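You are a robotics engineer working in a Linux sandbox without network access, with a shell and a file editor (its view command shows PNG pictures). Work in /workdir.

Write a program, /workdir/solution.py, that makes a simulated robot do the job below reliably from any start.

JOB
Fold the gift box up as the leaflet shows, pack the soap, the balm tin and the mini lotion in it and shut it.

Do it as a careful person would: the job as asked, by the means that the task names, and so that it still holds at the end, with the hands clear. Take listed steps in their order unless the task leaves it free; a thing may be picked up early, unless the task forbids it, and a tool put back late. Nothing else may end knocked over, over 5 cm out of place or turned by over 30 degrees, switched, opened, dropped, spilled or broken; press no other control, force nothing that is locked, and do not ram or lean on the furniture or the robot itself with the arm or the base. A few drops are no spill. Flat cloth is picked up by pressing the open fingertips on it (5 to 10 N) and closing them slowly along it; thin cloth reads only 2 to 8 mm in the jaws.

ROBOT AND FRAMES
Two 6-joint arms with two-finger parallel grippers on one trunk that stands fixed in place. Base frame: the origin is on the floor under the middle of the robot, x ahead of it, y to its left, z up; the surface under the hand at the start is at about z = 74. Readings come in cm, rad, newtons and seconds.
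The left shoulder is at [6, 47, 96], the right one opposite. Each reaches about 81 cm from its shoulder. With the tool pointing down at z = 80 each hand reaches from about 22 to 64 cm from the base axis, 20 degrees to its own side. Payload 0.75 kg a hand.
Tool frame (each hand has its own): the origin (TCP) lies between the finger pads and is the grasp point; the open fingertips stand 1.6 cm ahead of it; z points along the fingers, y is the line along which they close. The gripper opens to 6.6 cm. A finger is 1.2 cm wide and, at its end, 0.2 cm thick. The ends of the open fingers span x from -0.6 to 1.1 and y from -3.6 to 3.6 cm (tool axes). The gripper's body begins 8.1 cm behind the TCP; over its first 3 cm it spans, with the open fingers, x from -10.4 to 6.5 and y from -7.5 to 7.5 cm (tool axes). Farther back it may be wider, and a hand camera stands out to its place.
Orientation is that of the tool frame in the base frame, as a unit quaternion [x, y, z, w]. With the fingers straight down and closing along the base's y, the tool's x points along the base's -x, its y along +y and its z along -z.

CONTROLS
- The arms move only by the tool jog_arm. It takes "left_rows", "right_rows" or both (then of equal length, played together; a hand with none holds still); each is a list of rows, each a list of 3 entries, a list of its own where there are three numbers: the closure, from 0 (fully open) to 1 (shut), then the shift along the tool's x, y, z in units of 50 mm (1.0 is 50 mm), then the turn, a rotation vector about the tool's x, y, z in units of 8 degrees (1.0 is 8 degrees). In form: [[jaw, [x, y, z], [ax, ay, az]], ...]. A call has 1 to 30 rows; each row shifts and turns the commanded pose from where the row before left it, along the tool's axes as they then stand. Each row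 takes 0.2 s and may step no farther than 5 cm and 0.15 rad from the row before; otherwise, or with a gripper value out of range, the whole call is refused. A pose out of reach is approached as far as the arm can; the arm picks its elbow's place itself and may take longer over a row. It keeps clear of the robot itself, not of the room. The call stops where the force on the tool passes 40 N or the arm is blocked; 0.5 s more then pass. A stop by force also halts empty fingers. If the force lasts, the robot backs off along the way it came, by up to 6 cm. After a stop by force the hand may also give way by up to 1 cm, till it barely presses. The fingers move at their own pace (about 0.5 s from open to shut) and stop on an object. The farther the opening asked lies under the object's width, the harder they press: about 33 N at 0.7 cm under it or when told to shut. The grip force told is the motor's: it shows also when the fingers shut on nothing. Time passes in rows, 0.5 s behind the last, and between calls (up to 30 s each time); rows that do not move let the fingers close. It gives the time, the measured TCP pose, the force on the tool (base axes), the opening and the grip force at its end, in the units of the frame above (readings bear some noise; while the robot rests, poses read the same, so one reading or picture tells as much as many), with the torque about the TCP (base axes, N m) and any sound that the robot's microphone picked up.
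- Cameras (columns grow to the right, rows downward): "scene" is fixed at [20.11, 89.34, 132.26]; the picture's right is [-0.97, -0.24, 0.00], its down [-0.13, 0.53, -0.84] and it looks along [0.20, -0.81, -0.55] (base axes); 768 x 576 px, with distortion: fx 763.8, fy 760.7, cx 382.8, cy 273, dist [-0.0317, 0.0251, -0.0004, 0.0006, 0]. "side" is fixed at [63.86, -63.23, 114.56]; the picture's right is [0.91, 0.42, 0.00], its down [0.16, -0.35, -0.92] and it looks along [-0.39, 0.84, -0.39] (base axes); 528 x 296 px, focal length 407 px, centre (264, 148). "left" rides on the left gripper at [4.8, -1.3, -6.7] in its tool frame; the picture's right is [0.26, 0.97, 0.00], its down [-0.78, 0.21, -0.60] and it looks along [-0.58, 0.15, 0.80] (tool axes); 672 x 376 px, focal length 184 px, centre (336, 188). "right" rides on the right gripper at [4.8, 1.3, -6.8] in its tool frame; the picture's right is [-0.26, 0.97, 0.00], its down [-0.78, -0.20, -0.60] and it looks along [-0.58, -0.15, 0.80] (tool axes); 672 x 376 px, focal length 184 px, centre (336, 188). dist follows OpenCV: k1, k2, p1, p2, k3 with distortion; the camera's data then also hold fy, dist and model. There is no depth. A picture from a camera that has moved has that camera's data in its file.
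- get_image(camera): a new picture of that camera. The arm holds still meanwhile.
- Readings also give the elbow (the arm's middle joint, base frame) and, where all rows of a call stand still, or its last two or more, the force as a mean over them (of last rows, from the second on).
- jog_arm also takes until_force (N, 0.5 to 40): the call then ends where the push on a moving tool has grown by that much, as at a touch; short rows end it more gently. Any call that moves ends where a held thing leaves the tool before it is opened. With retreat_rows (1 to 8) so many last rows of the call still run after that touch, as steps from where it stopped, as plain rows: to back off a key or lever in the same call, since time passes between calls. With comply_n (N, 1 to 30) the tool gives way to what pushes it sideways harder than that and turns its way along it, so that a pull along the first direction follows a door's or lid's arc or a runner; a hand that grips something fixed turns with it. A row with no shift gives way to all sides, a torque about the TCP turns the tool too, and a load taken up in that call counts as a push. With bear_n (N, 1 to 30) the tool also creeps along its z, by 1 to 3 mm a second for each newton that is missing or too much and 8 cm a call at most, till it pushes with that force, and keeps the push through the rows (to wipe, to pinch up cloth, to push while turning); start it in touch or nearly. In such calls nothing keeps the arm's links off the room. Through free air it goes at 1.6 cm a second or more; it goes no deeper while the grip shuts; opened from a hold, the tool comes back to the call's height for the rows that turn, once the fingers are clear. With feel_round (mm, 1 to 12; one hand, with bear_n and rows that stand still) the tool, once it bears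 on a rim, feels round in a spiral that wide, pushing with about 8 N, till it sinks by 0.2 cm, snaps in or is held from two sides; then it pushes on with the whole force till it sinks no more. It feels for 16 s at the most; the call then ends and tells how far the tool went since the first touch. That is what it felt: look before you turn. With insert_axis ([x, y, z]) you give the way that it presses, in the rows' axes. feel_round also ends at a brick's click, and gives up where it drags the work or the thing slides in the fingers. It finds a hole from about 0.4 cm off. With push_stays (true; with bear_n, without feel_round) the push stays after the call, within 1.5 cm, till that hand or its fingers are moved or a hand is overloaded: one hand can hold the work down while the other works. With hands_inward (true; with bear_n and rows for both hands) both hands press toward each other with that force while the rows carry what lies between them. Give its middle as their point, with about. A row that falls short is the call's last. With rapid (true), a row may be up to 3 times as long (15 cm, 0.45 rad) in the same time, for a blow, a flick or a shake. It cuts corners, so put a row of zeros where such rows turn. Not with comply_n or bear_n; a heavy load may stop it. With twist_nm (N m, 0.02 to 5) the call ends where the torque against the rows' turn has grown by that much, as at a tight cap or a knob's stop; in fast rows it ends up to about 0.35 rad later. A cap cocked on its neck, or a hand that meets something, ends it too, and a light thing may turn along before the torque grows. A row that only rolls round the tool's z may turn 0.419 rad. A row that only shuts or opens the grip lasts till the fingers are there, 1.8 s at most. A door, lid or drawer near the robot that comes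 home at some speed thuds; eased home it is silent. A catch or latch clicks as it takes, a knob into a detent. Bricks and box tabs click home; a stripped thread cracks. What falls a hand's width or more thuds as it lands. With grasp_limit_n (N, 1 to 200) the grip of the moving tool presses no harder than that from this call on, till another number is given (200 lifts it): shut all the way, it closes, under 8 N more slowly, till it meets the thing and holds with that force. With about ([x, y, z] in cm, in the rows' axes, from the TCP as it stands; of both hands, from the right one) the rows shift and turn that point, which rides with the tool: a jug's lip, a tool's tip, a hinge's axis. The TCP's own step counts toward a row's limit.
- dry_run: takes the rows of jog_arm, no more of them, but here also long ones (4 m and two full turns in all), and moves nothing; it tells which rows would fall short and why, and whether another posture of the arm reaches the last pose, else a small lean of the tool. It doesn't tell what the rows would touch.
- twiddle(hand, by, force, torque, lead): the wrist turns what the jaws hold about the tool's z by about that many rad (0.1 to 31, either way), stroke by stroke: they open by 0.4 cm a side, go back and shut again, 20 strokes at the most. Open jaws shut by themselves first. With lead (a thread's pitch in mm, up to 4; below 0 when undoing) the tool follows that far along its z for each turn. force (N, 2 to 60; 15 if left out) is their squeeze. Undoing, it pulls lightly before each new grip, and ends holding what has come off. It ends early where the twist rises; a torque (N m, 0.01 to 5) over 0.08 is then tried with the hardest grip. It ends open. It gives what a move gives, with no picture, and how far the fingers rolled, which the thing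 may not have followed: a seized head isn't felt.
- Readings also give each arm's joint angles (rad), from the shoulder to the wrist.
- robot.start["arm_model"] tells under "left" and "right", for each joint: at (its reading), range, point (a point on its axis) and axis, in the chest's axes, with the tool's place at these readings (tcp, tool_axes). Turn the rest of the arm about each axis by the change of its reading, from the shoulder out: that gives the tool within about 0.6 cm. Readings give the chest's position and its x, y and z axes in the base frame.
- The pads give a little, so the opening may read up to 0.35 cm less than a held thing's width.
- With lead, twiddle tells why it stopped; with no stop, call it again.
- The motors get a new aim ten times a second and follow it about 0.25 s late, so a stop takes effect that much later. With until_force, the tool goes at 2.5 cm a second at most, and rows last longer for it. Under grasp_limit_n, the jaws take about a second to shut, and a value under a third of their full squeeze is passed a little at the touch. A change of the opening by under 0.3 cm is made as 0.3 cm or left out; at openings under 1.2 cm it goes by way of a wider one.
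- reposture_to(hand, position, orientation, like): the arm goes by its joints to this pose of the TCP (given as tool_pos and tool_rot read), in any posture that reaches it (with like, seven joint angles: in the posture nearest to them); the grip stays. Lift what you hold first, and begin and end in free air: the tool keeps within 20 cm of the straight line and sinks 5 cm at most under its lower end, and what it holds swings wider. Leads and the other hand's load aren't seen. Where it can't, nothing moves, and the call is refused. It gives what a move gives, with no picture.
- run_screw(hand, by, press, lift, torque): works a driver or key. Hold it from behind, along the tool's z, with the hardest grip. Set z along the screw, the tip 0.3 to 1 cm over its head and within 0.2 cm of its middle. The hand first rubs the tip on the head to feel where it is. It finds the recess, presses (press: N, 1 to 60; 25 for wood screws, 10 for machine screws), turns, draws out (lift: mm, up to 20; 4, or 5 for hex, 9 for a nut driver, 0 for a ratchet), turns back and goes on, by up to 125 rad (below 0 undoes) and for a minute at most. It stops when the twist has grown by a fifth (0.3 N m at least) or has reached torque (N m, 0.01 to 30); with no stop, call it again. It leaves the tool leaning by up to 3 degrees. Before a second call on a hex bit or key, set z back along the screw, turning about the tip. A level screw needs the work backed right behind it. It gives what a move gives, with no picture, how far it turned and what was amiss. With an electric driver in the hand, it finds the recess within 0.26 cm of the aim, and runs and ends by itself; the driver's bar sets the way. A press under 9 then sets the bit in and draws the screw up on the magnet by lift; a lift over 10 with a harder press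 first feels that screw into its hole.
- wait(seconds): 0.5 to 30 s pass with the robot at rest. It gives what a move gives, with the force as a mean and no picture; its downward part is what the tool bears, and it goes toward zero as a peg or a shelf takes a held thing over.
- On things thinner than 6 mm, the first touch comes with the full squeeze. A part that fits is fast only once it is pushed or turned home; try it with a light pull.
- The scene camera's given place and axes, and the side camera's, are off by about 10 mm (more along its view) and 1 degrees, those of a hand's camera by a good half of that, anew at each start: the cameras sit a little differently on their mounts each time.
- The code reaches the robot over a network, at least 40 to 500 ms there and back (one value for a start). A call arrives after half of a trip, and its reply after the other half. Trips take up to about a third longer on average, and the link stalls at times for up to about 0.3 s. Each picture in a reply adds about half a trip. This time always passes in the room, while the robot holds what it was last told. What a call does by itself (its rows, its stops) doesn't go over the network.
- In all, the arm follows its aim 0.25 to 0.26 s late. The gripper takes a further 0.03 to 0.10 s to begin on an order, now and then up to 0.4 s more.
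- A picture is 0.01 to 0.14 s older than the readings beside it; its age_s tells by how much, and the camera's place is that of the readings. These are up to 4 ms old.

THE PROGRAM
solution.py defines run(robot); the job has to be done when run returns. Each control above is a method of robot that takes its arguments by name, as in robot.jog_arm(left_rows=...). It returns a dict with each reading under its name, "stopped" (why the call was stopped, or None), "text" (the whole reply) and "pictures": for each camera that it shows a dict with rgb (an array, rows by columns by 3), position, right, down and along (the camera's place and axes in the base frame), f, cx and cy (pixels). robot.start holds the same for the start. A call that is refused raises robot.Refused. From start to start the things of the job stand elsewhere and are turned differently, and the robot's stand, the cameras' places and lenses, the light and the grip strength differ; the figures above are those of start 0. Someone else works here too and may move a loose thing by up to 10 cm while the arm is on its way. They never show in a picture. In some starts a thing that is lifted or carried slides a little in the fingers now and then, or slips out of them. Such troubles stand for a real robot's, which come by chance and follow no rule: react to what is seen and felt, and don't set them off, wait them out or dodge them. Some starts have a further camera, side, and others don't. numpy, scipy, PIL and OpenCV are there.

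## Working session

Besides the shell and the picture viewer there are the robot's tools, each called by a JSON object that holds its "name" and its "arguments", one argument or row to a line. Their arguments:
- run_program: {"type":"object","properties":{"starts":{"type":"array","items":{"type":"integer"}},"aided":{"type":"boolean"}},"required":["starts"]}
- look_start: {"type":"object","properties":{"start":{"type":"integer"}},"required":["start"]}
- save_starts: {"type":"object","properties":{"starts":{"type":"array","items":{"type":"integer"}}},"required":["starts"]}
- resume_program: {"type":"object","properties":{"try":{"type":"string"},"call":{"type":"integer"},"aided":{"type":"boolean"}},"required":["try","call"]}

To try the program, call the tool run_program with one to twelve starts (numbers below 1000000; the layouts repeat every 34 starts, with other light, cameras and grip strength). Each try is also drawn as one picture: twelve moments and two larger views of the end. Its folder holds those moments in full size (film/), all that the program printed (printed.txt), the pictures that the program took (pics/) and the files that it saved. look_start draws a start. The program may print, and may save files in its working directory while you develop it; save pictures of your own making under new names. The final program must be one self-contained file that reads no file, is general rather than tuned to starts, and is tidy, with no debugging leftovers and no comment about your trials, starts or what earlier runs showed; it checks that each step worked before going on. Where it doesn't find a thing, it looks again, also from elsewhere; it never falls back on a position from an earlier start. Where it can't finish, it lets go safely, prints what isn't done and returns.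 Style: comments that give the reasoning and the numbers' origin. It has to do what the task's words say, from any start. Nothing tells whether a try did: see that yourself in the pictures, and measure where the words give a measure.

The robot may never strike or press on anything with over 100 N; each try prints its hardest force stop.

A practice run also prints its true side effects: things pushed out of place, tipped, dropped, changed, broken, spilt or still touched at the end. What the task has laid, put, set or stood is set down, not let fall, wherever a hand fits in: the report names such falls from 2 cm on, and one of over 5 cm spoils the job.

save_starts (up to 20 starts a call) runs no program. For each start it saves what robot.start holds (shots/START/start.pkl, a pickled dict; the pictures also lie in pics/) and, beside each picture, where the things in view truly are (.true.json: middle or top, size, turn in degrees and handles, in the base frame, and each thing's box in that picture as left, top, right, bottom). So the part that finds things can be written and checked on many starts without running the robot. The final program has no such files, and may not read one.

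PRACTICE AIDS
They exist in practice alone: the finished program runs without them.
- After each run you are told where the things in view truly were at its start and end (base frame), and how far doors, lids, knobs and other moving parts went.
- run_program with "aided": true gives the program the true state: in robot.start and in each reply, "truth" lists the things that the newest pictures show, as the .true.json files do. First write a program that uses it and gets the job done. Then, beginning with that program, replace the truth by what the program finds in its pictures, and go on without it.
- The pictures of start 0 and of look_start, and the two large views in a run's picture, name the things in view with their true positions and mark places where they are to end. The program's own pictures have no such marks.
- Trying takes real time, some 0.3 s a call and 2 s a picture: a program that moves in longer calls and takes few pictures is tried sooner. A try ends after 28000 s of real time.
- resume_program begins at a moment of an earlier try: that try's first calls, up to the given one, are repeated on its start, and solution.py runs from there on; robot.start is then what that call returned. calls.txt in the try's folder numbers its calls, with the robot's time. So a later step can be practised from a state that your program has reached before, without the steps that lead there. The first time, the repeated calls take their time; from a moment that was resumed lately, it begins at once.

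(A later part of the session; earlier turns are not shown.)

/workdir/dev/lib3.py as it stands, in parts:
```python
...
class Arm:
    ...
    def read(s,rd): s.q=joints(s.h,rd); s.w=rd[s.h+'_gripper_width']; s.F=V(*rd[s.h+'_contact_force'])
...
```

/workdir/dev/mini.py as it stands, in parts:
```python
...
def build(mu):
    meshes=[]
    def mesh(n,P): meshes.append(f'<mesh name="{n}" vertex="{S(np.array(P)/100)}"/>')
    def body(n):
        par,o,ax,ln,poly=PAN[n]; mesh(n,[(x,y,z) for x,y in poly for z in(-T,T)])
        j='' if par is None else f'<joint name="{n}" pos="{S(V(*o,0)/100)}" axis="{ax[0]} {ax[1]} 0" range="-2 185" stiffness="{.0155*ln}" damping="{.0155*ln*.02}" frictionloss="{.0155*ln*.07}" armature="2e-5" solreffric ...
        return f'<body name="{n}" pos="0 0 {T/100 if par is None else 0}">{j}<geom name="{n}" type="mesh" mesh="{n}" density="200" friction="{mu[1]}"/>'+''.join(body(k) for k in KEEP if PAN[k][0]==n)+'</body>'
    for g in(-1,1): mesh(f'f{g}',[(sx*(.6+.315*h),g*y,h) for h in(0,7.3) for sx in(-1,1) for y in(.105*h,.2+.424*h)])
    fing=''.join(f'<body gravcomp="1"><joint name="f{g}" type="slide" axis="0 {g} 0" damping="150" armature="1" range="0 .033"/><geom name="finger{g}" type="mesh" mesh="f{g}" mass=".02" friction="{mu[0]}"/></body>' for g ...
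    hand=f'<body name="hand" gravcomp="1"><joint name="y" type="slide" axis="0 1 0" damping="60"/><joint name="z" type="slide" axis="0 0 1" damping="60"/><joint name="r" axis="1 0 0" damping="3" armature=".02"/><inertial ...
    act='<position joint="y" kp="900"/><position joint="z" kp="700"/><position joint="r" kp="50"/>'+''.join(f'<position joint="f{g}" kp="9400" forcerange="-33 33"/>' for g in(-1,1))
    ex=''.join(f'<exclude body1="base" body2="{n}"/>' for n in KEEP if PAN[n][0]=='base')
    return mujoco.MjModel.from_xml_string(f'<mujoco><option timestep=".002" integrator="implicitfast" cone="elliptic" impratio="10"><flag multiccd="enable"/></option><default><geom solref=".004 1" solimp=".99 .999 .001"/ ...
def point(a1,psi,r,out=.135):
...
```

View /workdir/pics/leaf.png

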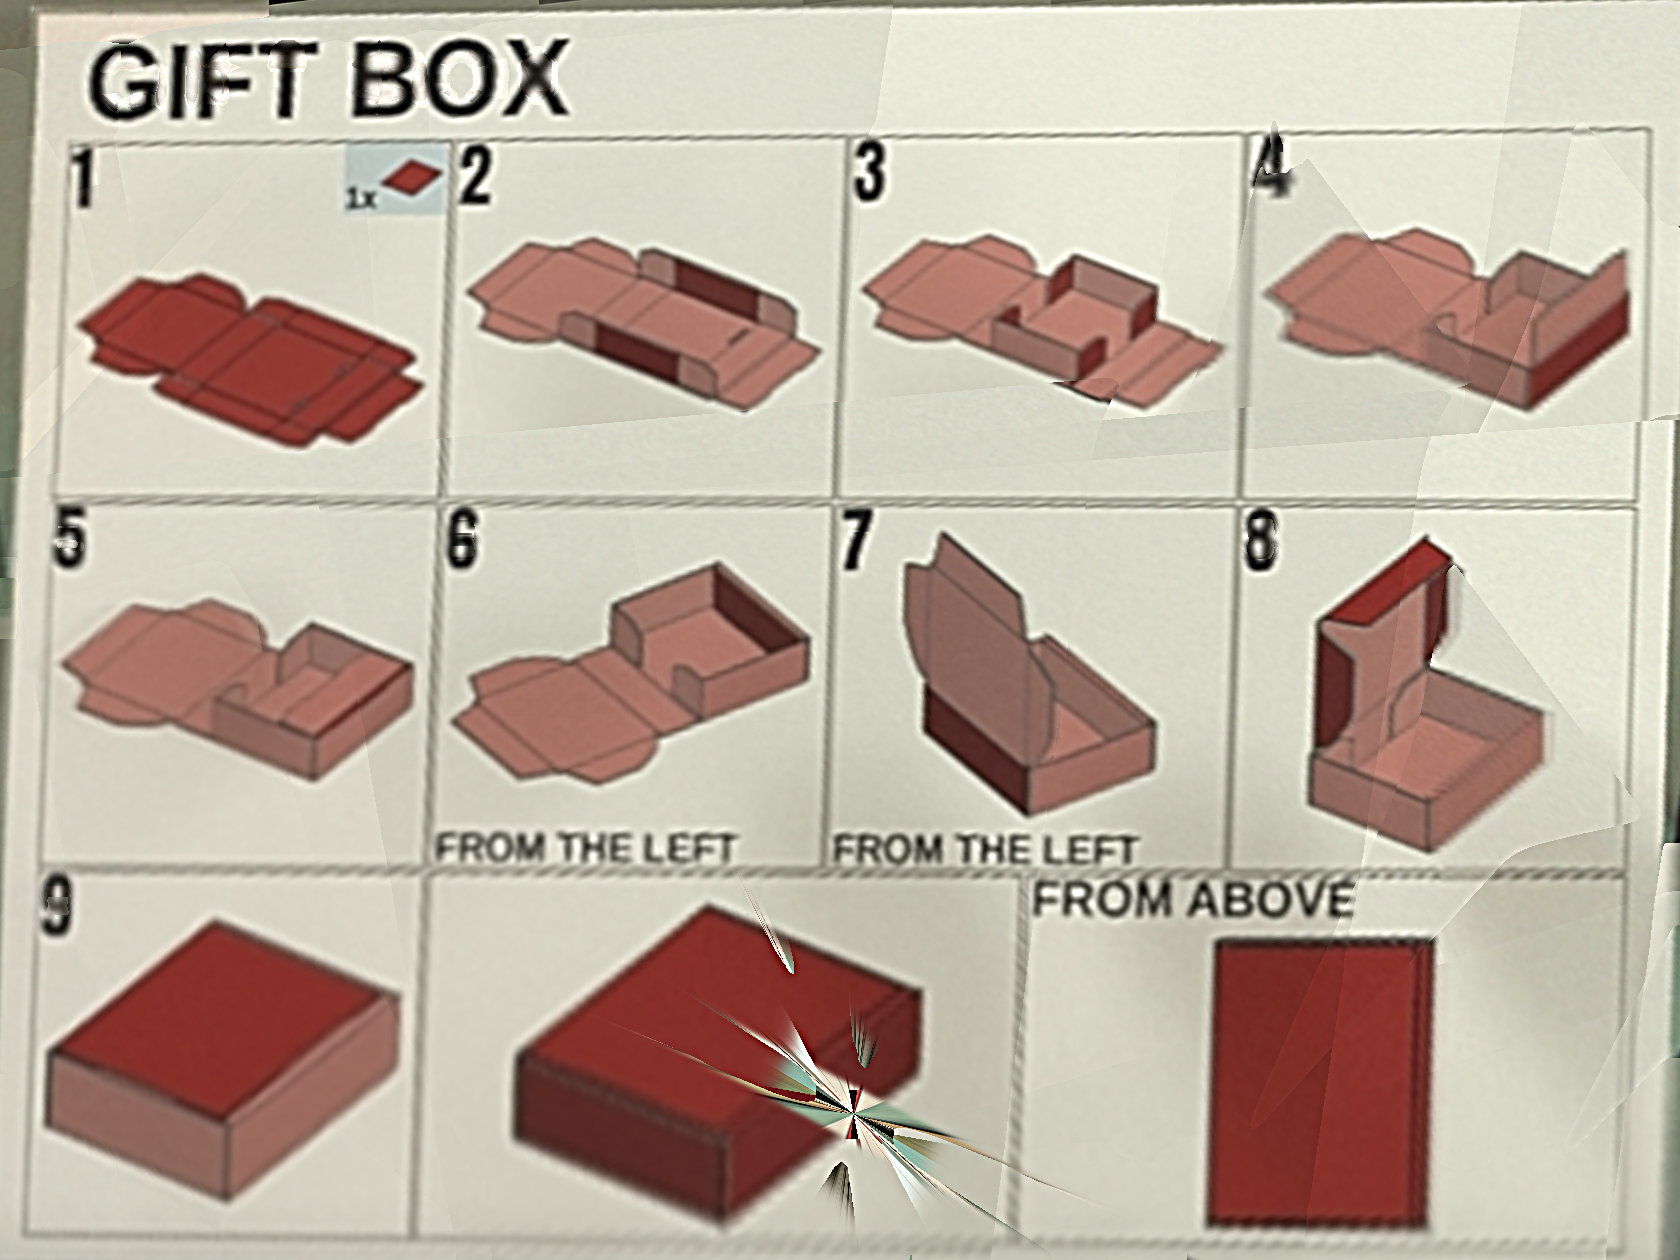

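```bash
cd /workdir; cat dev/sim.py; cat dev/mock.py; cat dev/e18.py; cat dev/mk.sh
```

```text
"""My own stand-in for the robot and the card, built from measured numbers. usage: Sim(start).  """
import sys,os,math,pickle,numpy as np,mujoco,cv2
from scipy.spatial.transform import Rotation as Rot
V=lambda *a:np.array(a,float)
exec(open('/workdir/dev/kin.py').read())
HALF=V(.0028,.013,.007,.0045,.003,.0055); STIFF=V(88,250,220,50,80,15)
def sag(q): return V(0,-.023-.028*(math.sin(q[1]+A1)-.6),-.0065,0,-.003,0)
T=.135
def mir(p): return p+[(-x,y) for x,y in p[::-1]]
PAN={'base':(None,None,None,0,mir([(8.65,-6.9),(8.65,6.9)]))}
for n,g in(('right',1),('left',-1)):
    m=lambda p:[(g*x,y) for x,y in p]
    PAN[n+' side']=('base',(g*8.65,0),(0,-g),13.1,m([(8.65,-6.57),(13.41,-6.57),(13.41,6.57),(8.65,6.57)]))
    PAN[n+' front ear']=(n+' side',(g*11,-6.57),(-1,0),4.4,m([(8.9,-6.57),(13.25,-6.57),(13.2,-10.7),(12.3,-12.4),(8.9,-12.4)]))
    PAN[n+' back ear']=(n+' side',(g*11,6.57),(1,0),4.4,m([(8.9,6.57),(13.25,6.57),(13.1,10),(12,11.95),(8.9,11.95)]))
PAN['front wall']=('base',(0,-6.9),(-1,0),17,mir([(8.6,-6.9),(8.6,-11.72)]))
PAN['wall top']=('front wall',(0,-11.72),(-1,0),17,mir([(8.4,-11.72),(8.4,-12.4)]))
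PAN['inner wall']=('wall top',(0,-12.4),(-1,0),16.6,mir([(8.3,-12.4),(8.0,-16.9)]))
PAN['back wall']=('base',(0,6.9),(1,0),17,mir([(8.5,6.9),(8.5,11.71)]))
PAN['lid']=('back wall',(0,11.71),(1,0),16.3,mir([(8.17,11.71),(8.17,24.5)]))
for n,g in(('right',1),('left',-1)):
    PAN[n+' lid wing']=('lid',(g*8.17,18),(0,-g),11.7,[(g*x,y) for x,y in[(8.17,12.36),(9.3,12.7),(10.2,13.55),(11.17,14.88),(12.1,16.7),(12.1,22.27),(8.17,23.65)]])
PAN['lid flap']=('lid',(0,24.5),(1,0),14.8,mir([(7.66,24.5),(6.46,28.34)]))
S=lambda v:' '.join(f'{x:.6f}' for x in np.ravel(v))
ITEMS={'soap':(7.5,4.8,2.2),'balm tin':(4.9,4.9,2.0),'mini lotion':(3.8,10.1,2.2)}
def xml(mu=(1.0,.45)):
    meshes=[]
    def mesh(n,P): meshes.append(f'<mesh name="{n}" vertex="{S(np.array(P)/100)}"/>')
    def body(n):
        par,o,ax,ln,poly=PAN[n]; mesh(n,[(x,y,z) for x,y in poly for z in(-T,T)])
        j='<freejoint name="base"/>' if par is None else f'<joint name="{n}" pos="{S(V(*o,0)/100)}" axis="{ax[0]} {ax[1]} 0" stiffness="{.0155*ln}" damping="{.0155*ln*.02}" frictionloss="{.0155*ln*.07}" armature="2e-5" solreffriction=".004 1" solimpfriction=".99 .999 .001"/>'
        return f'<body name="{n}">{j}<geom name="{n}" type="mesh" mesh="{n}" density="200" friction="{mu[1]}"/>'+''.join(body(k) for k in PAN if PAN[k][0]==n)+'</body>'
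    for g in(-1,1): mesh(f'f{g}',[(.25+sx*(.6+.315*h),g*y,1.6-h) for h in(0,7.3) for sx in(-1,1) for y in(.105*h,.2+.424*h)])
    def arm(h):
        J=lambda i,ax:f'<joint name="{h}{i}" axis="{ax}" frictionloss="{HALF[i]*STIFF[i]}" damping="{STIFF[i]*.08}" armature="{STIFF[i]*.001}" solreffriction=".004 1" solimpfriction=".99 .999 .001"/><inertial pos="0 0 0" mass=".2" diaginertia=".001 .001 .001"/>'
        bx=lambda n,x0,x1,y,h0,h1:f'<geom name="{h} {n}" type="box" pos="{(x0+x1)/200} 0 {(1.6-(h0+h1)/2)/100}" size="{(x1-x0)/200} {y/100} {(h1-h0)/200}" mass=".01"/>'
        fing=''.join(f'<body gravcomp="1"><joint name="{h}f{g}" type="slide" axis="0 {g} 0" damping="150" armature="1" range="0 .033"/><geom name="{h} finger{g}" type="mesh" mesh="f{g}" mass=".02" friction="{mu[0]}"/></body>' for g in(-1,1))
        q=Rot.from_matrix(R0).as_quat()
        return (f'<body gravcomp="1" pos="{S(SH[h]/100)}">{J(0,"0 0 1")}<body gravcomp="1">{J(1,"0 1 0")}<body gravcomp="1" pos=".06 0 .3" euler="0 -90 0">{J(2,"0 1 0")}<body gravcomp="1" pos=".3 0 0">{J(3,"1 0 0")}<body gravcomp="1">{J(4,"0 1 0")}<body gravcomp="1">{J(5,"1 0 0")}'
          f'<body gravcomp="1" name="{h} tool" pos="{L3/100} 0 0" quat="{q[3]} {S(q[:3])}">{bx("rail",-3,3.5,7.6,9.7,13)}{bx("cam",4.8,6.5,2.2,8.2,10.5)}{bx("block",-11,-6,2.2,11.2,16)}{fing}'+'</body>'*7)
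    items=''.join(f'<body name="{n}"><freejoint name="{n}"/><geom name="{n}" mass=".06" friction=".5" '+(f'type="cylinder" size="{d[0]/200} {d[2]/200}"' if 'tin' in n else f'type="box" size="{S(V(*d)/200)}"')+'/></body>' for n,d in ITEMS.items())
    w=body('base')+arm('left')+arm('right')+items
    act=''.join(f'<position name="{h}{i}" joint="{h}{i}" kp="{STIFF[i]}"/>' for h in('left','right') for i in range(6))+''.join(f'<position joint="{h}f{g}" kp="9400" forcerange="-33 33"/>' for h in('left','right') for g in(-1,1))
    eq=''.join(f'<joint joint1="{h}f1" joint2="{h}f-1" solref=".004 1"/>' for h in('left','right'))
    return f'<mujoco><option timestep=".002" integrator="implicitfast" cone="elliptic" impratio="10"><flag multiccd="enable"/></option><default><geom solref=".004 1" solimp=".99 .999 .001"/></default><asset>{"".join(meshes)}</asset><worldbody><geom name="table" type="plane" pos="0 0 .74" size="2 2 1" friction="{mu[1]}"/>{w}</worldbody><actuator>{act}</actuator><equality>{eq}</equality></mujoco>'
class Sim:
    def __init__(s,pose=(40,21,-5),folds={},err=0,seed=0,mu=(1.0,.45),items=None):
        s.m=m=mujoco.MjModel.from_xml_string(xml(mu)); s.d=d=mujoco.MjData(m); rng=np.random.default_rng(seed)
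        d.qpos[:7]=[pose[0]/100,pose[1]/100,.74+T/100,math.cos(math.radians(pose[2]/2)),0,0,math.sin(math.radians(pose[2]/2))]
        s.H=[n for n in PAN if n!='base']; s.hi=np.array([m.joint(n).qposadr[0] for n in s.H])
        for n,v in folds.items():
            now,mx=v if isinstance(v,tuple) else (.55*v-5.5,v); i=m.joint(n).qposadr[0]; d.qpos[i]=math.radians(now); m.qpos_spring[i]=math.radians(max(0,.55*mx-10))
        for k,n in enumerate(ITEMS):
            x,y,a=items[n] if items else (41+9*k,-20,100 if k<2 else 10); i=m.joint(n).qposadr[0]; d.qpos[i:i+7]=[x/100,y/100,.7428+ITEMS[n][2]/200,math.cos(math.radians(a/2)),0,0,math.sin(math.radians(a/2))]
        s.A={}
        for k,h in enumerate(('left','right')):
            q=ik(h,V(35,25 if k==0 else -15,99),np.diag([-1.,1,-1])); i=m.joint(h+'0').qposadr[0]; d.qpos[i:i+6]=q; d.qpos[i+6:i+8]=.033
            s.A[h]=dict(i=i,k=k,qc=q+sag(q),aim=q+sag(q),jaw=0.,off=rng.normal(0,err,3))
            m.body_pos[m.joint(h+'0').bodyid[0]]+=s.A[h]['off']/100
        s.latched=False; s.film=[]; s.hits={}; s.run(.4); s.start=s.reply(); s.rec=False
    def run(s,t,goal=None):
        m,d=s.m,s.d; n=int(round(t/.02)); a0={h:A['qc'].copy() for h,A in s.A.items()}
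        for i in range(1,n+1):
            for h,A in s.A.items():
                if goal and h in goal: A['qc']=a0[h]+(goal[h]-a0[h])*i/n
                A['aim']+=(A['qc']-A['aim'])*.15; d.ctrl[6*A['k']:6*A['k']+6]=A['aim']-sag(d.qpos[A['i']:A['i']+6]); d.ctrl[12+2*A['k']:14+2*A['k']]=.033*(1-A['jaw'])-(.004 if A['jaw']>=1 else 0)
            mujoco.mj_step(m,d,10); m.qpos_spring[s.hi]=np.maximum(m.qpos_spring[s.hi],.55*d.qpos[s.hi]-math.radians(10))
            if not s.latched and d.qpos[m.joint('front wall').qposadr[0]]>1.3:
                b=d.body('inner wall'); p=(b.xpos+b.xmat.reshape(3,3)@V(0,-.169,0)-d.body('base').xpos)@d.body('base').xmat.reshape(3,3)*100
                if p[1]<-6.0 and p[2]<.6: s.latch()
    def latch(s):
        s.latched=True
        for n in('front wall','wall top','inner wall'):
            j=s.m.joint(n); j.stiffness[:]=6; j.damping[:]=.05; s.m.qpos_spring[j.qposadr[0]]=math.pi/2
    def reply(s,text=''):
        d=s.d; r={'t':round(d.time,1),'stopped':None,'text':text+('click' if s.latched and not getattr(s,'told',0) else '')}; s.told=s.latched
        for h,A in s.A.items():
            q=d.qpos[A['i']:A['i']+6].copy(); p,R,J=fk(h,q,True); u=q*SG[h]; J[:3]/=100
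            r.update({h+'_joint angles':[u[0],u[1],0,*u[2:]],h+'_tool_pos':p,h+'_tool_rot':Rot.from_matrix(R).as_quat(),h+'_gripper_width':100*d.qpos[A['i']+6:A['i']+8].sum(),h+'_contact_force':-np.linalg.solve(J.T,d.actuator_force[6*A['k']:6*A['k']+6])[:3]})
        def pose(n,name):
            b=d.body(n); R=b.xmat.reshape(3,3); return dict(name=name,centre=list(b.xpos*100),yaw=round(math.degrees(math.atan2(R[1,0],R[0,0])),1),tilt=round(math.degrees(math.acos(min(1,R[2,2])))))
        r['truth']=[pose('base','gift box')]+[pose(n,n) for n in ITEMS]+[dict(name='gift box '+n,now=math.degrees(d.qpos[i])) for n,i in zip(s.H,s.hi)]
        return r
    def contacts(s):
        out={}; f=np.zeros(6)
        for i,c in enumerate(s.d.contact):
            a,b=s.m.geom(c.geom1).name,s.m.geom(c.geom2).name; mujoco.mj_contactForce(s.m,s.d,i,f); out[a+'/'+b]=out.get(a+'/'+b,0)+f[0]
        return ' '.join(f'{k}:{v:.0f}' for k,v in out.items() if v>.9 and k.count('finger')<2 and not(k.startswith('table/') and k[6:] in PAN))
    def jog_arm(s,left_rows=None,right_rows=None,**kw):
        rows={h:r for h,r in(('left',left_rows),('right',right_rows)) if r}
        for i in range(len(next(iter(rows.values())))):
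            goal={}
            for h,r in rows.items():
                A=s.A[h]; p,R=fk(h,A['qc']); A['jaw']=r[i][0]; q=ik(h,p+R@V(*r[i][1])*5,R@Rot.from_rotvec(V(*r[i][2])*math.radians(8)).as_matrix(),A['qc'])
                if q is None: return s.reply(h+' hand out of reach')
                goal[h]=q
            s.run(.2,goal)
        s.run(.7); return s.reply()
    def wait(s,seconds): s.run(seconds); return s.reply()
    def get_image(s,camera): return dict(pictures={camera:None},truth=s.reply()['truth'])
    def draw(s,az,el,label='',size=(400,330),scale=13,at=(0,0,5)):
        m,d=s.m,s.d; b=d.body('base'); B=b.xmat.reshape(3,3); yaw=math.atan2(B[1,0],B[0,0]); B=Rz(yaw); a,e=math.radians(az),math.radians(el)
        fw=-V(math.cos(e)*math.cos(a),math.cos(e)*math.sin(a),math.sin(e)); rt=V(-math.sin(a),math.cos(a),0); M=np.column_stack([rt,np.cross(fw,rt),fw]); im=np.full((size[1],size[0],3),255,np.uint8); L=[]
        px=lambda P:(((P-V(b.xpos[0],b.xpos[1],.74))*100@B-at)@M)
        for g in range(1,m.ngeom):
            if m.geom_type[g]==7: k=m.geom_dataid[g]; P=m.mesh_vert[m.mesh_vertadr[k]:m.mesh_vertadr[k]+m.mesh_vertnum[k]]
            else: z=m.geom_size[g] if m.geom_type[g]==6 else m.geom_size[g][[0,0,1]]; P=np.array([[x,y,w] for x in(-1,1) for y in(-1,1) for w in(-1,1)])*z
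            Q=px(d.geom_xpos[g]+P@d.geom_xmat[g].reshape(3,3).T); n=m.geom(g).name
            L.append((Q[:,2].mean(),Q,((60,60,220) if 'ear' not in n and 'wing' not in n else (0,150,255)) if n in PAN else (0,160,0) if n in ITEMS else (200,120,40) if n.startswith('left') else (110,110,110)))
        for _,Q,c in sorted(L,key=lambda t:-t[0]):
            h=cv2.convexHull(((Q[:,:2]*scale+V(*size)/2)*8).astype(np.int32)); o=im.copy(); cv2.fillConvexPoly(o,h,c,cv2.LINE_AA,3); im=cv2.addWeighted(im,.65,o,.35,0); cv2.polylines(im,[h],True,c,1,cv2.LINE_AA,3)
        cv2.putText(im,label,(3,14),0,.5,(0,0,0),1); return im
def folds(**k):
    names={''.join(w[0] for w in n.replace('left','near').replace('right','far').replace('lid wing','wing').replace('lid flap','flap').split()):n for n in PAN if n!='base'}; names['fw']='front wall'; names['gw']='right lid wing'
    return {names[a]:v for a,v in k.items()}
def play(sim,src=None,shots=(),view=((0,0),),cols=4,quiet=False,**dk):
    M={}; exec((src or open('/workdir/solution.py').read()).replace("open('log.txt','w')","open('/tmp/simlog.txt','w')"),M); ims=[]; old=M['Bot'].show
    def show(b,arms,tag):
        old(b,arms,tag); c=sim.contacts()
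        if c: M['log']('      ',c.replace('left f','Lf').replace('right f','Rf').replace('Lfront','near front').replace('Rfront','far front').replace('finger','F').replace('Lfinger','L').replace('left side','ns').replace('right side','fs'))
        if shots=='all' or tag in shots: ims.extend(sim.draw(*v,f'#{b.calls} {tag}',**dk) for v in view)
    def see(b,name=None,*a):
        b.upd(sim.reply()); t=b.T['gift box']; W=b.W; W.x[36:38]=t['centre'][:2]; W.x[41]=math.radians(t['yaw']); W.share=1; W.seen=np.full(15,20); W.tuning=False
        for k,n in enumerate(M['HINGES']): W.x[42+k]=b.T[n]['now']
        b.adopt(); return 200
    M['Bot'].show=show; M['Bot'].see=M['Bot'].survey=M['Bot'].restore=see
    try: res=M['run'](sim)
    except Exception as e:
        import traceback; res=None; M['log']('EXC',e,[f.name+':'+str(f.lineno) for f in traceback.extract_tb(e.__traceback__)][1:4])
    if not quiet: print(open('/tmp/simlog.txt').read(),end='')
    if ims:
        ims+=[ims[0]*0+255]*(-len(ims)%cols); cv2.imwrite('/workdir/pics/s.png',np.vstack([np.hstack(ims[i:i+cols]) for i in range(0,len(ims),cols)]))
    return res
"""offline kinematic check: python3 dev/mock.py start [start..]; prints margins that are small"""
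import sys,os,pickle,math,numpy as np; sys.path.insert(0,'/workdir/dev')
os.chdir('/workdir')
from geom import truth
from scipy.spatial import cKDTree
from scipy.spatial.transform import Rotation as Rot
def boxpts(x0,x1,y0,y1,h0,h1,d=1.2):
    g=[np.linspace(a,b,max(2,int(abs(b-a)/d)+2)) for a,b in((x0,x1),(y0,y1),(h0,h1))]
    P=np.stack(np.meshgrid(*g),-1).reshape(-1,3); m=np.zeros(len(P),bool)
    for i in range(3): m|=(P[:,i]==g[i][0])|(P[:,i]==g[i][-1])
    P=P[m]; P[:,2]=1.6-P[:,2]; return P
BODY=np.vstack([boxpts(-3,3.5,-7.6,7.6,9.7,13),boxpts(4.8,6.5,-2.2,2.2,8.2,10.5),boxpts(-11,-6,-2.2,2.2,11.2,16),boxpts(-3.5,3.5,-3.5,3.5,13,24)])
def cloud(w):
    F=[(.25+sx*(.6+.315*min(h,7.3)),sy*(w/2+(.105*h if k==0 else .2+.424*h)),1.6-h) for h in np.arange(0,9.7,.8) for sx in(-1,0,1) for sy in(-1,1) for k in(0,1)]
    return np.vstack([BODY,np.clip(F,[-9,-7.6,-20],[9,7.6,9])])
src=open('solution.py').read().replace("open('log.txt','w')","open('/tmp/mocklog.txt','w')")
verbose='-v' in sys.argv
for st in [a for a in sys.argv[1:] if a[0]!='-']:
    M={}; exec(src,M); T=truth(int(st)); start=pickle.load(open(f'shots/{st}/start.pkl','rb')); start['truth']=list(T.values()); bots=[]; trace={'left':[],'right':[]}
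    oi=M['Bot'].__init__; oa=M['Arm'].aim; og=M['Bot'].go
    def init(s,r): bots.append(s); oi(s,r)
    def aim(s,q):
        n=len(s.rows); oa(s,q); trace[s.h]+=[(q,s.jaw)]*(len(s.rows)-n); top[s.h]=max(top.get(s.h,0),s.qc[1])
    top={}
    def go(s,tag=None,*a,**k):
        n=max(map(len,trace.values())); m={}
        def mn(k,v): m[k]=min(m.get(k,99),v)
        for i in range(n):
            C={}
            for A in(s.L,s.R):
                t=trace[A.h]; q,j=t[min(i,len(t)-1)] if t else (A.qd,A.jaw); p,R=A.pose(q); c=C[A.h]=p+cloud(6.6*(1-j))@R.T; h=A.h[0]
                if not t: continue
                mn(h+'ext',60.6-np.linalg.norm(p-19.98*R[:,2]-M['SH'][A.h])); mn(h+'q4',math.degrees(min(q[4],2.2-q[4]))/10); mn(h+'q35',(175-math.degrees(np.abs(q[[3,5]]).max()))/5)
                mn(h+'plat',np.maximum(c[:,0]-17,c[:,2]-83.3).min()); mn(h+'tab',c[:len(BODY),2].min()-74)
                if not getattr(s,'packing',0):
                    for n_ in('soap','balm tin','mini lotion','parts board'):
                        it=T.get(n_)
                        if it: e=np.abs((c-it['centre'])@M['rz'](it['yaw']))-np.array(it['size'])/2; mn(h+n_[:4],np.linalg.norm(np.maximum(e,0),axis=1).min()+.5)
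                l=c[c[:,1]>-5]; 
                if len(l): mn(h+'leaf',((max(58,s.c[0]+18)+(l[:,2]-74)*.7-l[:,0])*.82).min())
            dd=cKDTree(C['left']).query(C['right'])[0]
            if dd.min()<m.get('gg',99): where=(f'{i}/{n}',((C['right'][dd.argmin()]-s.c)@s.B).round())
            mn('gg',dd.min())
        for t in trace.values(): t.clear()
        for h in top: m[h[0]+'q1']=70-math.degrees(top[h])
        top.clear()
        bad={k:round(float(v),1) for k,v in m.items() if v<(2 if not verbose else 4)}
        if bad: print(st,s.calls,tag,bad,*(where if 'gg' in bad else ()))
        og(s,tag,*a,**k)
    def see(s,name,*a):
        s.W.share=1; s.adopt(); return 200
    def find(w,cam):
        b=T['gift box']; w.moved(1,1,b['centre'],b['yaw']); return True
    M['Bot'].see=see; M['World'].find_blank=find; M['World'].fit=lambda *a:200; M['Bot'].__init__=init; M['Arm'].aim=aim; M['Bot'].go=go
    class Robot:
        def jog_arm(r,**k):
            b=bots[0]; d=dict(start); d['stopped']=None; d['text']=''; d['t']=0
            for A in(b.L,b.R):
                p,R=M['fk'](A.h,A.qd); q=A.qd*M['SG'][A.h]
                d[A.h+'_joint angles']=[q[0],q[1],0,*q[2:]]; d[A.h+'_tool_pos']=p; d[A.h+'_tool_rot']=Rot.from_matrix(R).as_quat(); d[A.h+'_gripper_width']=6.6*(1-A.jaw)
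            if hasattr(b,'c'): T['gift box']['centre']=list(b.c); T['gift box']['yaw']=math.degrees(math.atan2(b.B[1,0],b.B[0,0]))
            return d
        def get_image(r,camera): return {'pictures':start['pictures']}
        def wait(r,**k): return r.jog_arm()
    r=Robot(); r.start=start
    try: M['run'](r)
    except Exception as e:
        import traceback; print(st,'EXC',e,[f.name+':'+str(f.lineno) for f in traceback.extract_tb(e.__traceback__)][1:4])
def run(robot):
    b=Job(robot); L,R=b.L,b.R; b.survey(); b.drag(40,21,5)
    b.hold(R,-1,-6,lean(-20,-42,x=-EY),22); b.check('left')
    b.side('far_side',lean(12,25,x=-EY),-2,1)
    L.travel(b.c+b.B@V(-13.5,9,7),b.B@lean(-9,36,x=-EY),TIP,0)
    b.side('near_side',lean(-9,36,x=-EY),-1,2)
    b.hold(R,0,-14,lean(-5,-42,x=-EY),22); b.check('left')
    for sg,e,lx,ly in((-1,1,-10,0),(1,1,15,10),(1,-1,5,15),(-1,-1,-5,14)):
        b.ear(L,sg,e,lean(lx,ly,x=-EY)); n='far' if sg>0 else 'near'; b.check('left',**{n+'_side':(67,6),n+('_back' if e>0 else '_front')+'_ear':(88,8,0,100)})
    b.check('scene')
#!/bin/bash
# mk.sh exp.py : build solution.py from the dev library and an experiment
cd /workdir; python3 - "$@" <<'EOP'
import sys,re,base64,pickle,numpy as np
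s=open('dev/lib3.py').read().replace('#KIN',open('dev/kin.py').read()).replace('#VIS',open('dev/vis.py').read())+''.join(open(f).read() for f in sys.argv[1:])
for p in re.findall(r"restore\('([^']+)'\)",s):
    s=s.replace("pickle.load(open(path,'rb'))","pickle.loads(__import__('base64').b64decode(%r))"%base64.b64encode(open(p,'rb').read()).decode())
open('solution.py','w').write(s)
EOP
```

```bash
cd /workdir; cat dev/vis.py; cat dev/kin.py
```

```text
CARD=.27; TABLE=74.
def mirrored(p): return p+[(-x,y) for x,y in p[::-1]]
PANELS={'base':(None,None,None,mirrored([(8.65,-6.9),(8.65,6.9)]))}
for _n,_g in(('far',1),('near',-1)):
    _m=lambda p:[(_g*x,y) for x,y in p]
    PANELS[_n+' side']=('base',(_g*8.65,0),(0,-_g),_m([(8.65,-6.57),(13.41,-6.57),(13.41,6.57),(8.65,6.57)]))
    PANELS[_n+' front ear']=(_n+' side',(0,-6.57),(-1,0),_m([(8.88,-6.57),(13.2,-6.57),(13.2,-10.7),(12.25,-12.45),(8.88,-12.45)]))
    PANELS[_n+' back ear']=(_n+' side',(0,6.57),(1,0),_m([(8.88,6.57),(13.2,6.57),(13.2,10.2),(12.2,12.05),(8.88,12.05)]))
PANELS['front wall']=('base',(0,-6.9),(-1,0),mirrored([(8.6,-6.9),(8.6,-11.72)]))
PANELS['wall top']=('front wall',(0,-11.72),(-1,0),mirrored([(8.4,-11.72),(8.4,-12.4)]))
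PANELS['inner wall']=('wall top',(0,-12.4),(-1,0),mirrored([(8.35,-12.4),(8.05,-16.9)]))
PANELS['back wall']=('base',(0,6.9),(1,0),mirrored([(8.5,6.9),(8.5,11.71)]))
PANELS['lid']=('back wall',(0,11.71),(1,0),mirrored([(8.2,11.71),(8.2,24.5)]))
for _n,_g in(('far',1),('near',-1)):
    PANELS[_n+' wing']=('lid',(_g*8.17,0),(0,-_g),[(_g*x,y) for x,y in[(8.17,12.36),(9.3,12.7),(10.2,13.55),(11.17,14.88),(12.1,16.7),(12.1,22.27),(8.17,23.65)]])
PANELS['flap']=('lid',(0,24.5),(1,0),mirrored([(7.66,24.5),(6.46,28.34)]))
def project(cam,P):
    d=(P-cam['p'])@cam['R']; z=np.maximum(d[...,2],.3); x,y=d[...,0]/z,d[...,1]/z
    if 'dist' in cam:
        k1,k2,p1,p2,k3=cam['dist']; r=np.minimum(x*x+y*y,1); g=1+k1*r+k2*r*r+k3*r**3
        x,y=x*g+2*p1*x*y+p2*(r+2*x*x),y*g+p1*(r+2*y*y)+2*p2*x*y
    return np.stack([cam['cx']+cam['f']*x,cam['cy']+cam.get('fy',cam['f'])*y],-1)
def camera(pic):
    cam=dict(pic); cam['p']=V(*pic['position']); u,_,v=np.linalg.svd(np.column_stack([pic['right'],pic['down'],pic['along']])); cam['R']=u@v
    return cam
HINGES=[n for n in PANELS if n!='base']
def chain(n): return [] if n=='base' else chain(PANELS[n][0])+[n]
def _rim():
    rows=[]
    for k,(n,(_,_,_,poly)) in enumerate(PANELS.items()):
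        poly=np.array(poly,float); mid=poly.mean(0)
        for a,b in zip(poly,np.roll(poly,-1,0)):
            L=np.linalg.norm(b-a); t=(b-a)/L; out=V(t[1],-t[0]); out*=np.sign(out@(a-mid))
            m=int(L/.45)
            rows+=[[k,*(a+(b-a)*(i+.5)/m),0,*t,0,*out,0] for i in range(m)]
    rows=np.array(rows); return rows[:,0].astype(int),rows[:,1:4],rows[:,4:7],rows[:,7:10]
OWNER,RIM,ALONG,OUT=_rim()
MOVES=np.array([[h in chain(n) for h in HINGES] for n in PANELS])
def unfold(c,B,angles):
    """each panel's rotation and shift from the flat blank's mid-plane into the base frame"""
    T={'base':(B,c+B[:,2]*CARD/2)}
    for n,a in zip(HINGES,angles):
        parent,o,axis,_=PANELS[n]; R,t=T[parent]; o=V(*o,0); Q=rot(V(*axis,0),a); T[n]=(R@Q,t+R@(o-Q@o))
    return T
def solids(T):
    return [np.array([(x,y,z) for x,y in PANELS[n][3] for z in(-CARD/2,CARD/2)])@R.T+t for n,(R,t) in T.items()]
def prepare(cam):
    im=cam['rgb'].astype(np.float32); r,g,b=im[...,0],im[...,1],im[...,2]
    cam['chan']=np.dstack([r-g,(r-g)/(r+g+b+12),g]); return cam
def silhouette(cam,T):
    mask=np.zeros(cam['rgb'].shape[:2],np.uint8)
    for P in solids(T):
        if ((P-cam['p'])@cam['R'][:,2]).min()<1:
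            hull=P[::2]; dense=np.concatenate([np.linspace(a,b,12) for a,b in zip(hull,np.roll(hull,-1,0))]); P=dense[(dense-cam['p'])@cam['R'][:,2]>1]
            if len(P)<3: continue
        cv2.fillConvexPoly(mask,cv2.convexHull((project(cam,P).clip(-8e3,8e3)*4).astype(np.int32)),1,shift=2)
    return mask
def edges(cam,T,reach):
    Rs=np.array([R for R,_ in T.values()])[OWNER]; ts=np.array([t for _,t in T.values()])[OWNER]
    turn=lambda v:np.einsum('nij,nj->ni',Rs,v)
    P=turn(RIM)+ts; uv=project(cam,P); t=project(cam,P+.05*turn(ALONG))-uv
    n=t[:,::-1]*V(1,-1); n/=np.linalg.norm(n,axis=1,keepdims=True)+1e-9
    n*=np.sign(((project(cam,P+.05*turn(OUT))-uv)*n).sum(1))[:,None]
    face=Rs[:,:,2]*CARD/2; P=P+face*np.sign(((project(cam,P+face)-uv)*n).sum(1))[:,None]; uv=project(cam,P)
    mask=silhouette(cam,T); H,W=mask.shape
    ok=((P-cam['p'])@cam['R'][:,2]>3)&(uv.min(1)>4)&(uv[:,0]<W-5)&(uv[:,1]<H-5)
    for d in(2.2,4,max(4,reach*.6)):
        q=np.rint(uv+n*d).astype(int); ok&=mask[q[:,1].clip(0,H-1),q[:,0].clip(0,W-1)]==0
    i=np.flatnonzero(ok)
    if not len(i): return i,P[i],uv[i],n[i],np.zeros(0),np.zeros(0,bool)
    P,uv,n=P[i],uv[i],n[i]; s=np.arange(-reach-3,reach+3.1)
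    q=(uv[:,None]+s[None,:,None]*n[:,None]).astype(np.float32); prof=cv2.remap(cam['chan'],q[...,0],q[...,1],cv2.INTER_LINEAR,borderMode=cv2.BORDER_REPLICATE)
    lin,red,green=prof[...,0],prof[...,1],prof[...,2]
    good=(red[:,:-6]>.2)&(red[:,6:]<.12)&(green[:,6:]>45)&(red[:,5:-1]<.14)
    drop=(lin[:,2:-4]-lin[:,4:-2])*good*np.exp(-.5*(s[3:-3]/reach)**2)
    k=drop.argmax(1); r=np.arange(len(i)); found=drop[r,k]>6
    win=lin[r[:,None],k[:,None]+np.arange(7)]; fall=np.maximum(win[:,:-1]-win[:,1:],0)
    off=s[k+3]+(fall*np.arange(-2.5,3)).sum(1)/(fall.sum(1)+1e-6)
    return i,P,uv,n,off,found
def slopes(cam,P,n):
    """pixels along n per cm of each point's motion"""
    uv=project(cam,P); return np.stack([((project(cam,P+.01*e)-uv)*n).sum(1)/.01 for e in np.eye(3)],1)
def turn(w): return Rot.from_rotvec(w).as_matrix()
class World:
    """state: per arm 6 joint offsets, 3 shift, 6 mount; scene camera 6; box 6; hinges 14; the picture's own 6"""
    AT={'left':0,'right':15,'scene':30}; BOX=36; FOLD=42; OWN=56
    def __init__(s,start):
        arm=np.r_[np.radians([1.5,1.2,1.5,3.5,2,2.5]),.25,.25,.4,[.45]*3,[.009]*3]
        s.x=np.zeros(62); s.x[s.BOX+2]=TABLE
        s.P=np.diag(np.r_[arm,arm,[1.2]*3,[.015]*3,3,3,.02,.001,.001,.1,[.1]*14,[1]*6]**2); s.mount={}; s.tuning=True
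        for h in{'left','right'}&set(start.get('pictures',())):
            cam=camera(start['pictures'][h]); p,R=fk(h,joints(h,start)); s.mount[h]=((cam['p']-p)@R,R.T@cam['R'])
    @property
    def c(s): return s.x[s.BOX:s.BOX+3].copy()
    @property
    def yaw(s): return math.degrees(s.x[s.BOX+5])
    def angle(s,n): return s.x[s.FOLD+HINGES.index(n)]
    def expect(s,i,value,spread):
        if value is not None: s.x[i]=value
        s.P[i,:]=0; s.P[:,i]=0; s.P[i,i]=spread**2
    def fold(s,n,value,spread): s.expect(s.FOLD+HINGES.index(n),value,spread)
    def moved(s,cm,deg,c=None,yaw=None):
        for k in(0,1): s.expect(s.BOX+k,None if c is None else c[k],cm)
        s.expect(s.BOX+5,None if yaw is None else math.radians(yaw),math.radians(deg))
    def frames(s,x=None):
        x=s.x if x is None else x; b=x[s.BOX:s.FOLD]
        return unfold(b[:3],turn(V(b[3],b[4],0))@Rz(b[5]),x[s.FOLD:s.OWN])
    def place(s,cam,x):
        """the camera where the state puts it, and how its place and turn depend on the state"""
        h=cam['name']; i=s.AT[h]; A=np.zeros((6,len(x))); A[:,s.OWN:]=np.eye(6)
        if h=='scene':
            p,R=cam['p0']+x[i:i+3],turn(x[i+3:i+6])@cam['R0']; A[:,i:i+6]=np.eye(6)
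        else:
            t,Q,J=fk(h,cam['q']+x[i:i+6],True); m,M=s.mount[h]; r=Q@(m+x[i+9:i+12]); p,R=t+x[i+6:i+9]+r,Q@turn(x[i+12:i+15])@M
            J[:3]+=np.cross(J[3:].T,r).T; A[:,i:i+6]=J; A[:3,i+6:i+9]=np.eye(3); A[:3,i+9:i+12]=Q; A[3:,i+12:i+15]=Q
        return dict(cam,p=p+x[s.OWN:s.OWN+3],R=turn(x[s.OWN+3:])@R),A
    def view(s,name,reply):
        cam=prepare(camera(reply['pictures'][name])); cam.update(name=name,p0=cam['p'],R0=cam['R'])
        if name!='scene': m,M=s.mount[name]; R=cam['R']@M.T; cam['q']=ik(name,cam['p']-R@m,R)
        s.x[s.OWN:]=0
        return s.place(cam,s.x)[0]
    def fit(s,cam,reaches=(14,9,6,4,3,2)):
        own=V(.07,.07,.07,.002,.002,.002)*(.3 if cam['name']=='scene' else 1)
        for k in range(6): s.expect(s.OWN+k,0,own[k])
        free=np.arange(0 if s.tuning else s.BOX,len(s.x)); x=s.x.copy(); W=np.linalg.inv(s.P[np.ix_(free,free)])
        for reach in reaches:
            cam,A=s.place(cam,x); T=s.frames(x); i,P,uv,n,off,ok=edges(cam,T,reach)
            if ok.sum()<20: return 0
            tried=len(i); i,P,n,off=i[ok],P[ok],n[ok],off[ok]; G=slopes(cam,P,n)
            J=-np.c_[G,np.cross(P-cam['p'],G)]@A; J[:,s.BOX:s.FOLD]=np.c_[G,np.cross(P-x[s.BOX:s.BOX+3],G)]
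            for k,h in enumerate(HINGES):
                R,t=T[h]; _,o,axis,_=PANELS[h]
                J[:,s.FOLD+k]=MOVES[OWNER[i],k]*(np.cross(P-t-R@V(*o,0),G)@R@V(*axis,0))*math.pi/180
            J=J[:,free]; d=np.zeros(len(free)); noise=max(.5,reach/4)
            for _ in range(5):
                w=1/(1+((off-J@d)/noise/1.5)**2)/(2*noise)**2; H=J.T@(J*w[:,None])+W; d=np.linalg.solve(H,J.T@(w*off)-W@(x-s.x)[free])
            x[free]+=d
        good=np.abs(off-J@d)<1; s.seen=np.bincount(OWNER[i[good]],minlength=len(PANELS)); s.share=good.sum()/len(good); s.tried=tried
        s.cam=s.place(cam,x)[0]
        if good.sum()<20 or s.share<.7: return 0
        s.x=x; s.P[np.ix_(free,free)]=np.linalg.inv(H)
        return good.sum()
    def misfit(s,cam,x):
        """red outside the card's outline plus table inside it, in pixels"""
        mask=silhouette(cam,s.frames(x))>0; red,green=cam['chan'][...,1],cam['chan'][...,2]
        return np.count_nonzero(np.where(mask,(red<.12)&(green>45),red>.2))
    def sweep(s,cam,name,angles):
        k=s.FOLD+HINGES.index(name); x=s.x.copy(); cost=[]
        for x[k] in angles: cost.append(s.misfit(cam,x)+abs(x[k]-s.x[k])*.5)
        s.x[k]=angles[int(np.argmin(cost))]
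    def find_blank(s,cam):
        """the blank's outline, slid and turned over a map of the red on the table"""
        step=.5; xs,ys=np.arange(0,90,step),np.arange(-35,75,step); G=np.stack([*np.meshgrid(xs,ys),np.full((len(ys),len(xs)),TABLE+CARD)],-1)
        uv=project(cam,G).astype(np.float32); chan=cv2.remap(cam['chan'],uv[...,0],uv[...,1],cv2.INTER_LINEAR)
        vote=(chan[...,1]>.2).astype(np.float32)-((chan[...,1]<.12)&(chan[...,2]>45)); best=(0,)
        for yaw in range(-180,180,3):
            shape=np.zeros((131,131),np.uint8)
            for *_,poly in PANELS.values(): cv2.fillConvexPoly(shape,np.rint((np.array(poly)@rz(yaw)[:2,:2].T/step+65)*8).astype(np.int32),1,shift=3)
            score=cv2.filter2D(vote,-1,2.*shape-cv2.dilate(shape,np.ones((7,7))),borderType=cv2.BORDER_CONSTANT)/shape.sum(); k=np.unravel_index(score.argmax(),score.shape)
            if score[k]>best[0]: best=(score[k],G[k],yaw)
        if best[0]<.4: return False
        s.moved(3,6,best[1],best[2]); return s.fit(cam,(30,20,12,8,5,3,2))>80
L1=math.hypot(30,6); A1=math.atan2(6,30); L2=30.0; L3=19.98
SH={'left':V(6,47,96),'right':V(6,-47,96)}
SG={'left':V(-1,1,1,-1,1,-1),'right':V(1,1,1,1,1,1)}
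R0=np.array([[0,0,1],[0,1,0],[-1,0,0.]])
def Rx(a): c,s=math.cos(a),math.sin(a); return np.array([[1,0,0],[0,c,-s],[0,s,c]])
def Ry(a): c,s=math.cos(a),math.sin(a); return np.array([[c,0,s],[0,1,0],[-s,0,c]])
def Rz(a): c,s=math.cos(a),math.sin(a); return np.array([[c,-s,0],[s,c,0],[0,0,1]])
def fk(h,q,jac=False):
    A=Rz(q[0]); el=SH[h]+A@V(L1*math.sin(q[1]+A1),0,L1*math.cos(q[1]+A1))
    F=A@Ry(q[1]+q[2]-math.pi/2); w=el+L2*F[:,0]; G=F@Rx(q[3]); H=G@Ry(q[4]); R=H@Rx(q[5])@R0; p=w+L3*R[:,2]
    if not jac: return p,R
    ax=[V(0,0,1),A[:,1],A[:,1],F[:,0],G[:,1],H[:,0]]; pt=[SH[h],SH[h],el,w,w,w]
    return p,R,np.array([np.r_[np.cross(a,p-o),a] for a,o in zip(ax,pt)]).T
def ik(h,p,R,like=None):
    w=p-L3*R[:,2]-SH[h]; r=math.hypot(w[0],w[1]); d=math.hypot(r,w[2])
    if d>L1+L2-1e-3: return None
    q0=math.atan2(w[1],w[0]); q1=math.atan2(r,w[2])-math.acos((L1*L1+d*d-L2*L2)/(2*L1*d))-A1
    q2=math.pi-math.acos((L1*L1+L2*L2-d*d)/(2*L1*L2))+A1
    M=(Rz(q0)@Ry(q1+q2-math.pi/2)).T@R@R0.T
    q4=math.acos(np.clip(M[0,0],-1,1)); q3=math.atan2(M[1,0],-M[2,0]); q5=math.atan2(M[0,1],M[0,2])
    q=V(q0,q1,q2,q3,q4,q5)
    if like is not None:
        wr=lambda a:(a+math.pi)%(2*math.pi)-math.pi
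        alt=V(q0,q1,q2,wr(q3+math.pi),-q4,wr(q5+math.pi))
        if np.abs(alt-like).sum()<np.abs(q-like).sum(): q=alt
    return q
def joints(h,rd): return V(*rd[h+'_joint angles'])[[0,1,3,4,5,6]]*SG[h]
```

```bash
cd /workdir; python3 - <<'E'
s=open('dev/mini.py').read()
s=s.replace("    return mujoco.MjModel.from_xml_string","    w=body('base')\n    return mujoco.MjModel.from_xml_string").replace('{body("base")}{hand}','{w}{hand}')
open('dev/mini.py','w').write(s)
E
time python3 dev/mini.py
```

```text
(0.35, 0.35) 100 False 81.00741218250874 ['20/0 e48 s61 F0', '31/15 e49 s60 F1', '44/31 e58 s55 F2', '51/50 e64 s55 F3', '55/69 e71 s57 F4', '50/86 e72 s66 F12', '16/108 e65 s68 F16', '7/127 e73 s64 F14', '1/156 e79 s62 F9', '4/165 e79 s56 F6']
(0.35, 0.35) 125 False 82.95539236673478 ['20/0 e62 s61 F0', '32/12 e62 s61 F1', '47/26 e63 s60 F2', '55/42 e69 s58 F2', '57/66 e72 s59 F4', '54/83 e76 s64 F12', '20/107 e69 s65 F16', '12/124 e75 s64 F15', '4/158 e81 s62 F9', '8/166 e81 s57 F6']
(0.35, 0.35) 170 False 87.79776805399082 ['20/0 e87 s61 F0', '32/12 e87 s61 F1', '48/24 e87 s61 F2', '58/38 e86 s61 F2', '59/65 e86 s61 F3', '51/88 e86 s61 F11', '18/124 e87 s61 F12', '12/136 e86 s61 F13', '9/161 e86 s61 F8', '13/166 e86 s61 F6']
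(0.6, 0.6) 100 False 78.26878585128064 ['20/0 e48 s61 F0', '31/15 e49 s60 F1', '44/31 e57 s53 F2', '51/51 e62 s52 F3', '56/66 e72 s56 F5', '58/79 e77 s63 F12', '30/79 e52 s64 F19', '23/84 e49 s64 F22', '24/84 e52 s62 F28', '36/75 e59 s57 F33']
(0.6, 0.6) 125 False 79.26948854637517 ['20/0 e62 s61 F0', '33/12 e62 s61 F1', '47/26 e63 s60 F2', '55/43 e68 s57 F2', '58/65 e72 s57 F4', '57/80 e78 s62 F12', '27/94 e62 s64 F17', '20/100 e62 s64 F20', '22/102 e67 s63 F26', '28/86 e62 s63 F32']
(0.6, 0.6) 170 False 88.23543657262813 ['20/0 e87 s61 F0', '33/12 e87 s61 F1', '48/24 e87 s61 F2', '57/40 e86 s61 F2', '57/67 e86 s61 F3', '49/94 e86 s61 F11', '16/128 e86 s62 F11', '11/138 e86 s62 F12', '12/157 e87 s61 F10', '14/166 e87 s61 F7']
(1, 0.4) 100 False 85.12799832774957 ['20/0 e48 s61 F0', '31/15 e49 s60 F1', '44/31 e58 s55 F2', '52/48 e64 s54 F3', '56/67 e72 s57 F4', '50/84 e71 s66 F13', '17/108 e65 s68 F16', '7/128 e72 s64 F14', '10/146 e84 s64 F16', '3/157 e82 s62 F12']
(1, 0.4) 125 False 86.47029479398637 ['20/0 e62 s61 F0', '33/12 e62 s61 F1', '47/26 e63 s60 F2', '55/43 e68 s58 F2', '57/67 e72 s58 F4', '51/87 e75 s64 F12', '17/111 e71 s66 F15', '9/131 e76 s64 F14', '12/149 e86 s64 F16', '6/159 e83 s63 F10']
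(1, 0.4) 170 False 88.56544345772777 ['20/0 e87 s61 F0', '33/12 e87 s61 F1', '47/25 e87 s61 F2', '57/40 e86 s61 F2', '57/67 e86 s61 F3', '47/98 e86 s61 F10', '15/130 e87 s62 F11', '9/140 e87 s62 F11', '14/156 e88 s62 F13', '11/163 e87 s62 F8']
real	0m1.571s
user	0m1.670s
sys	0m0.065s
```

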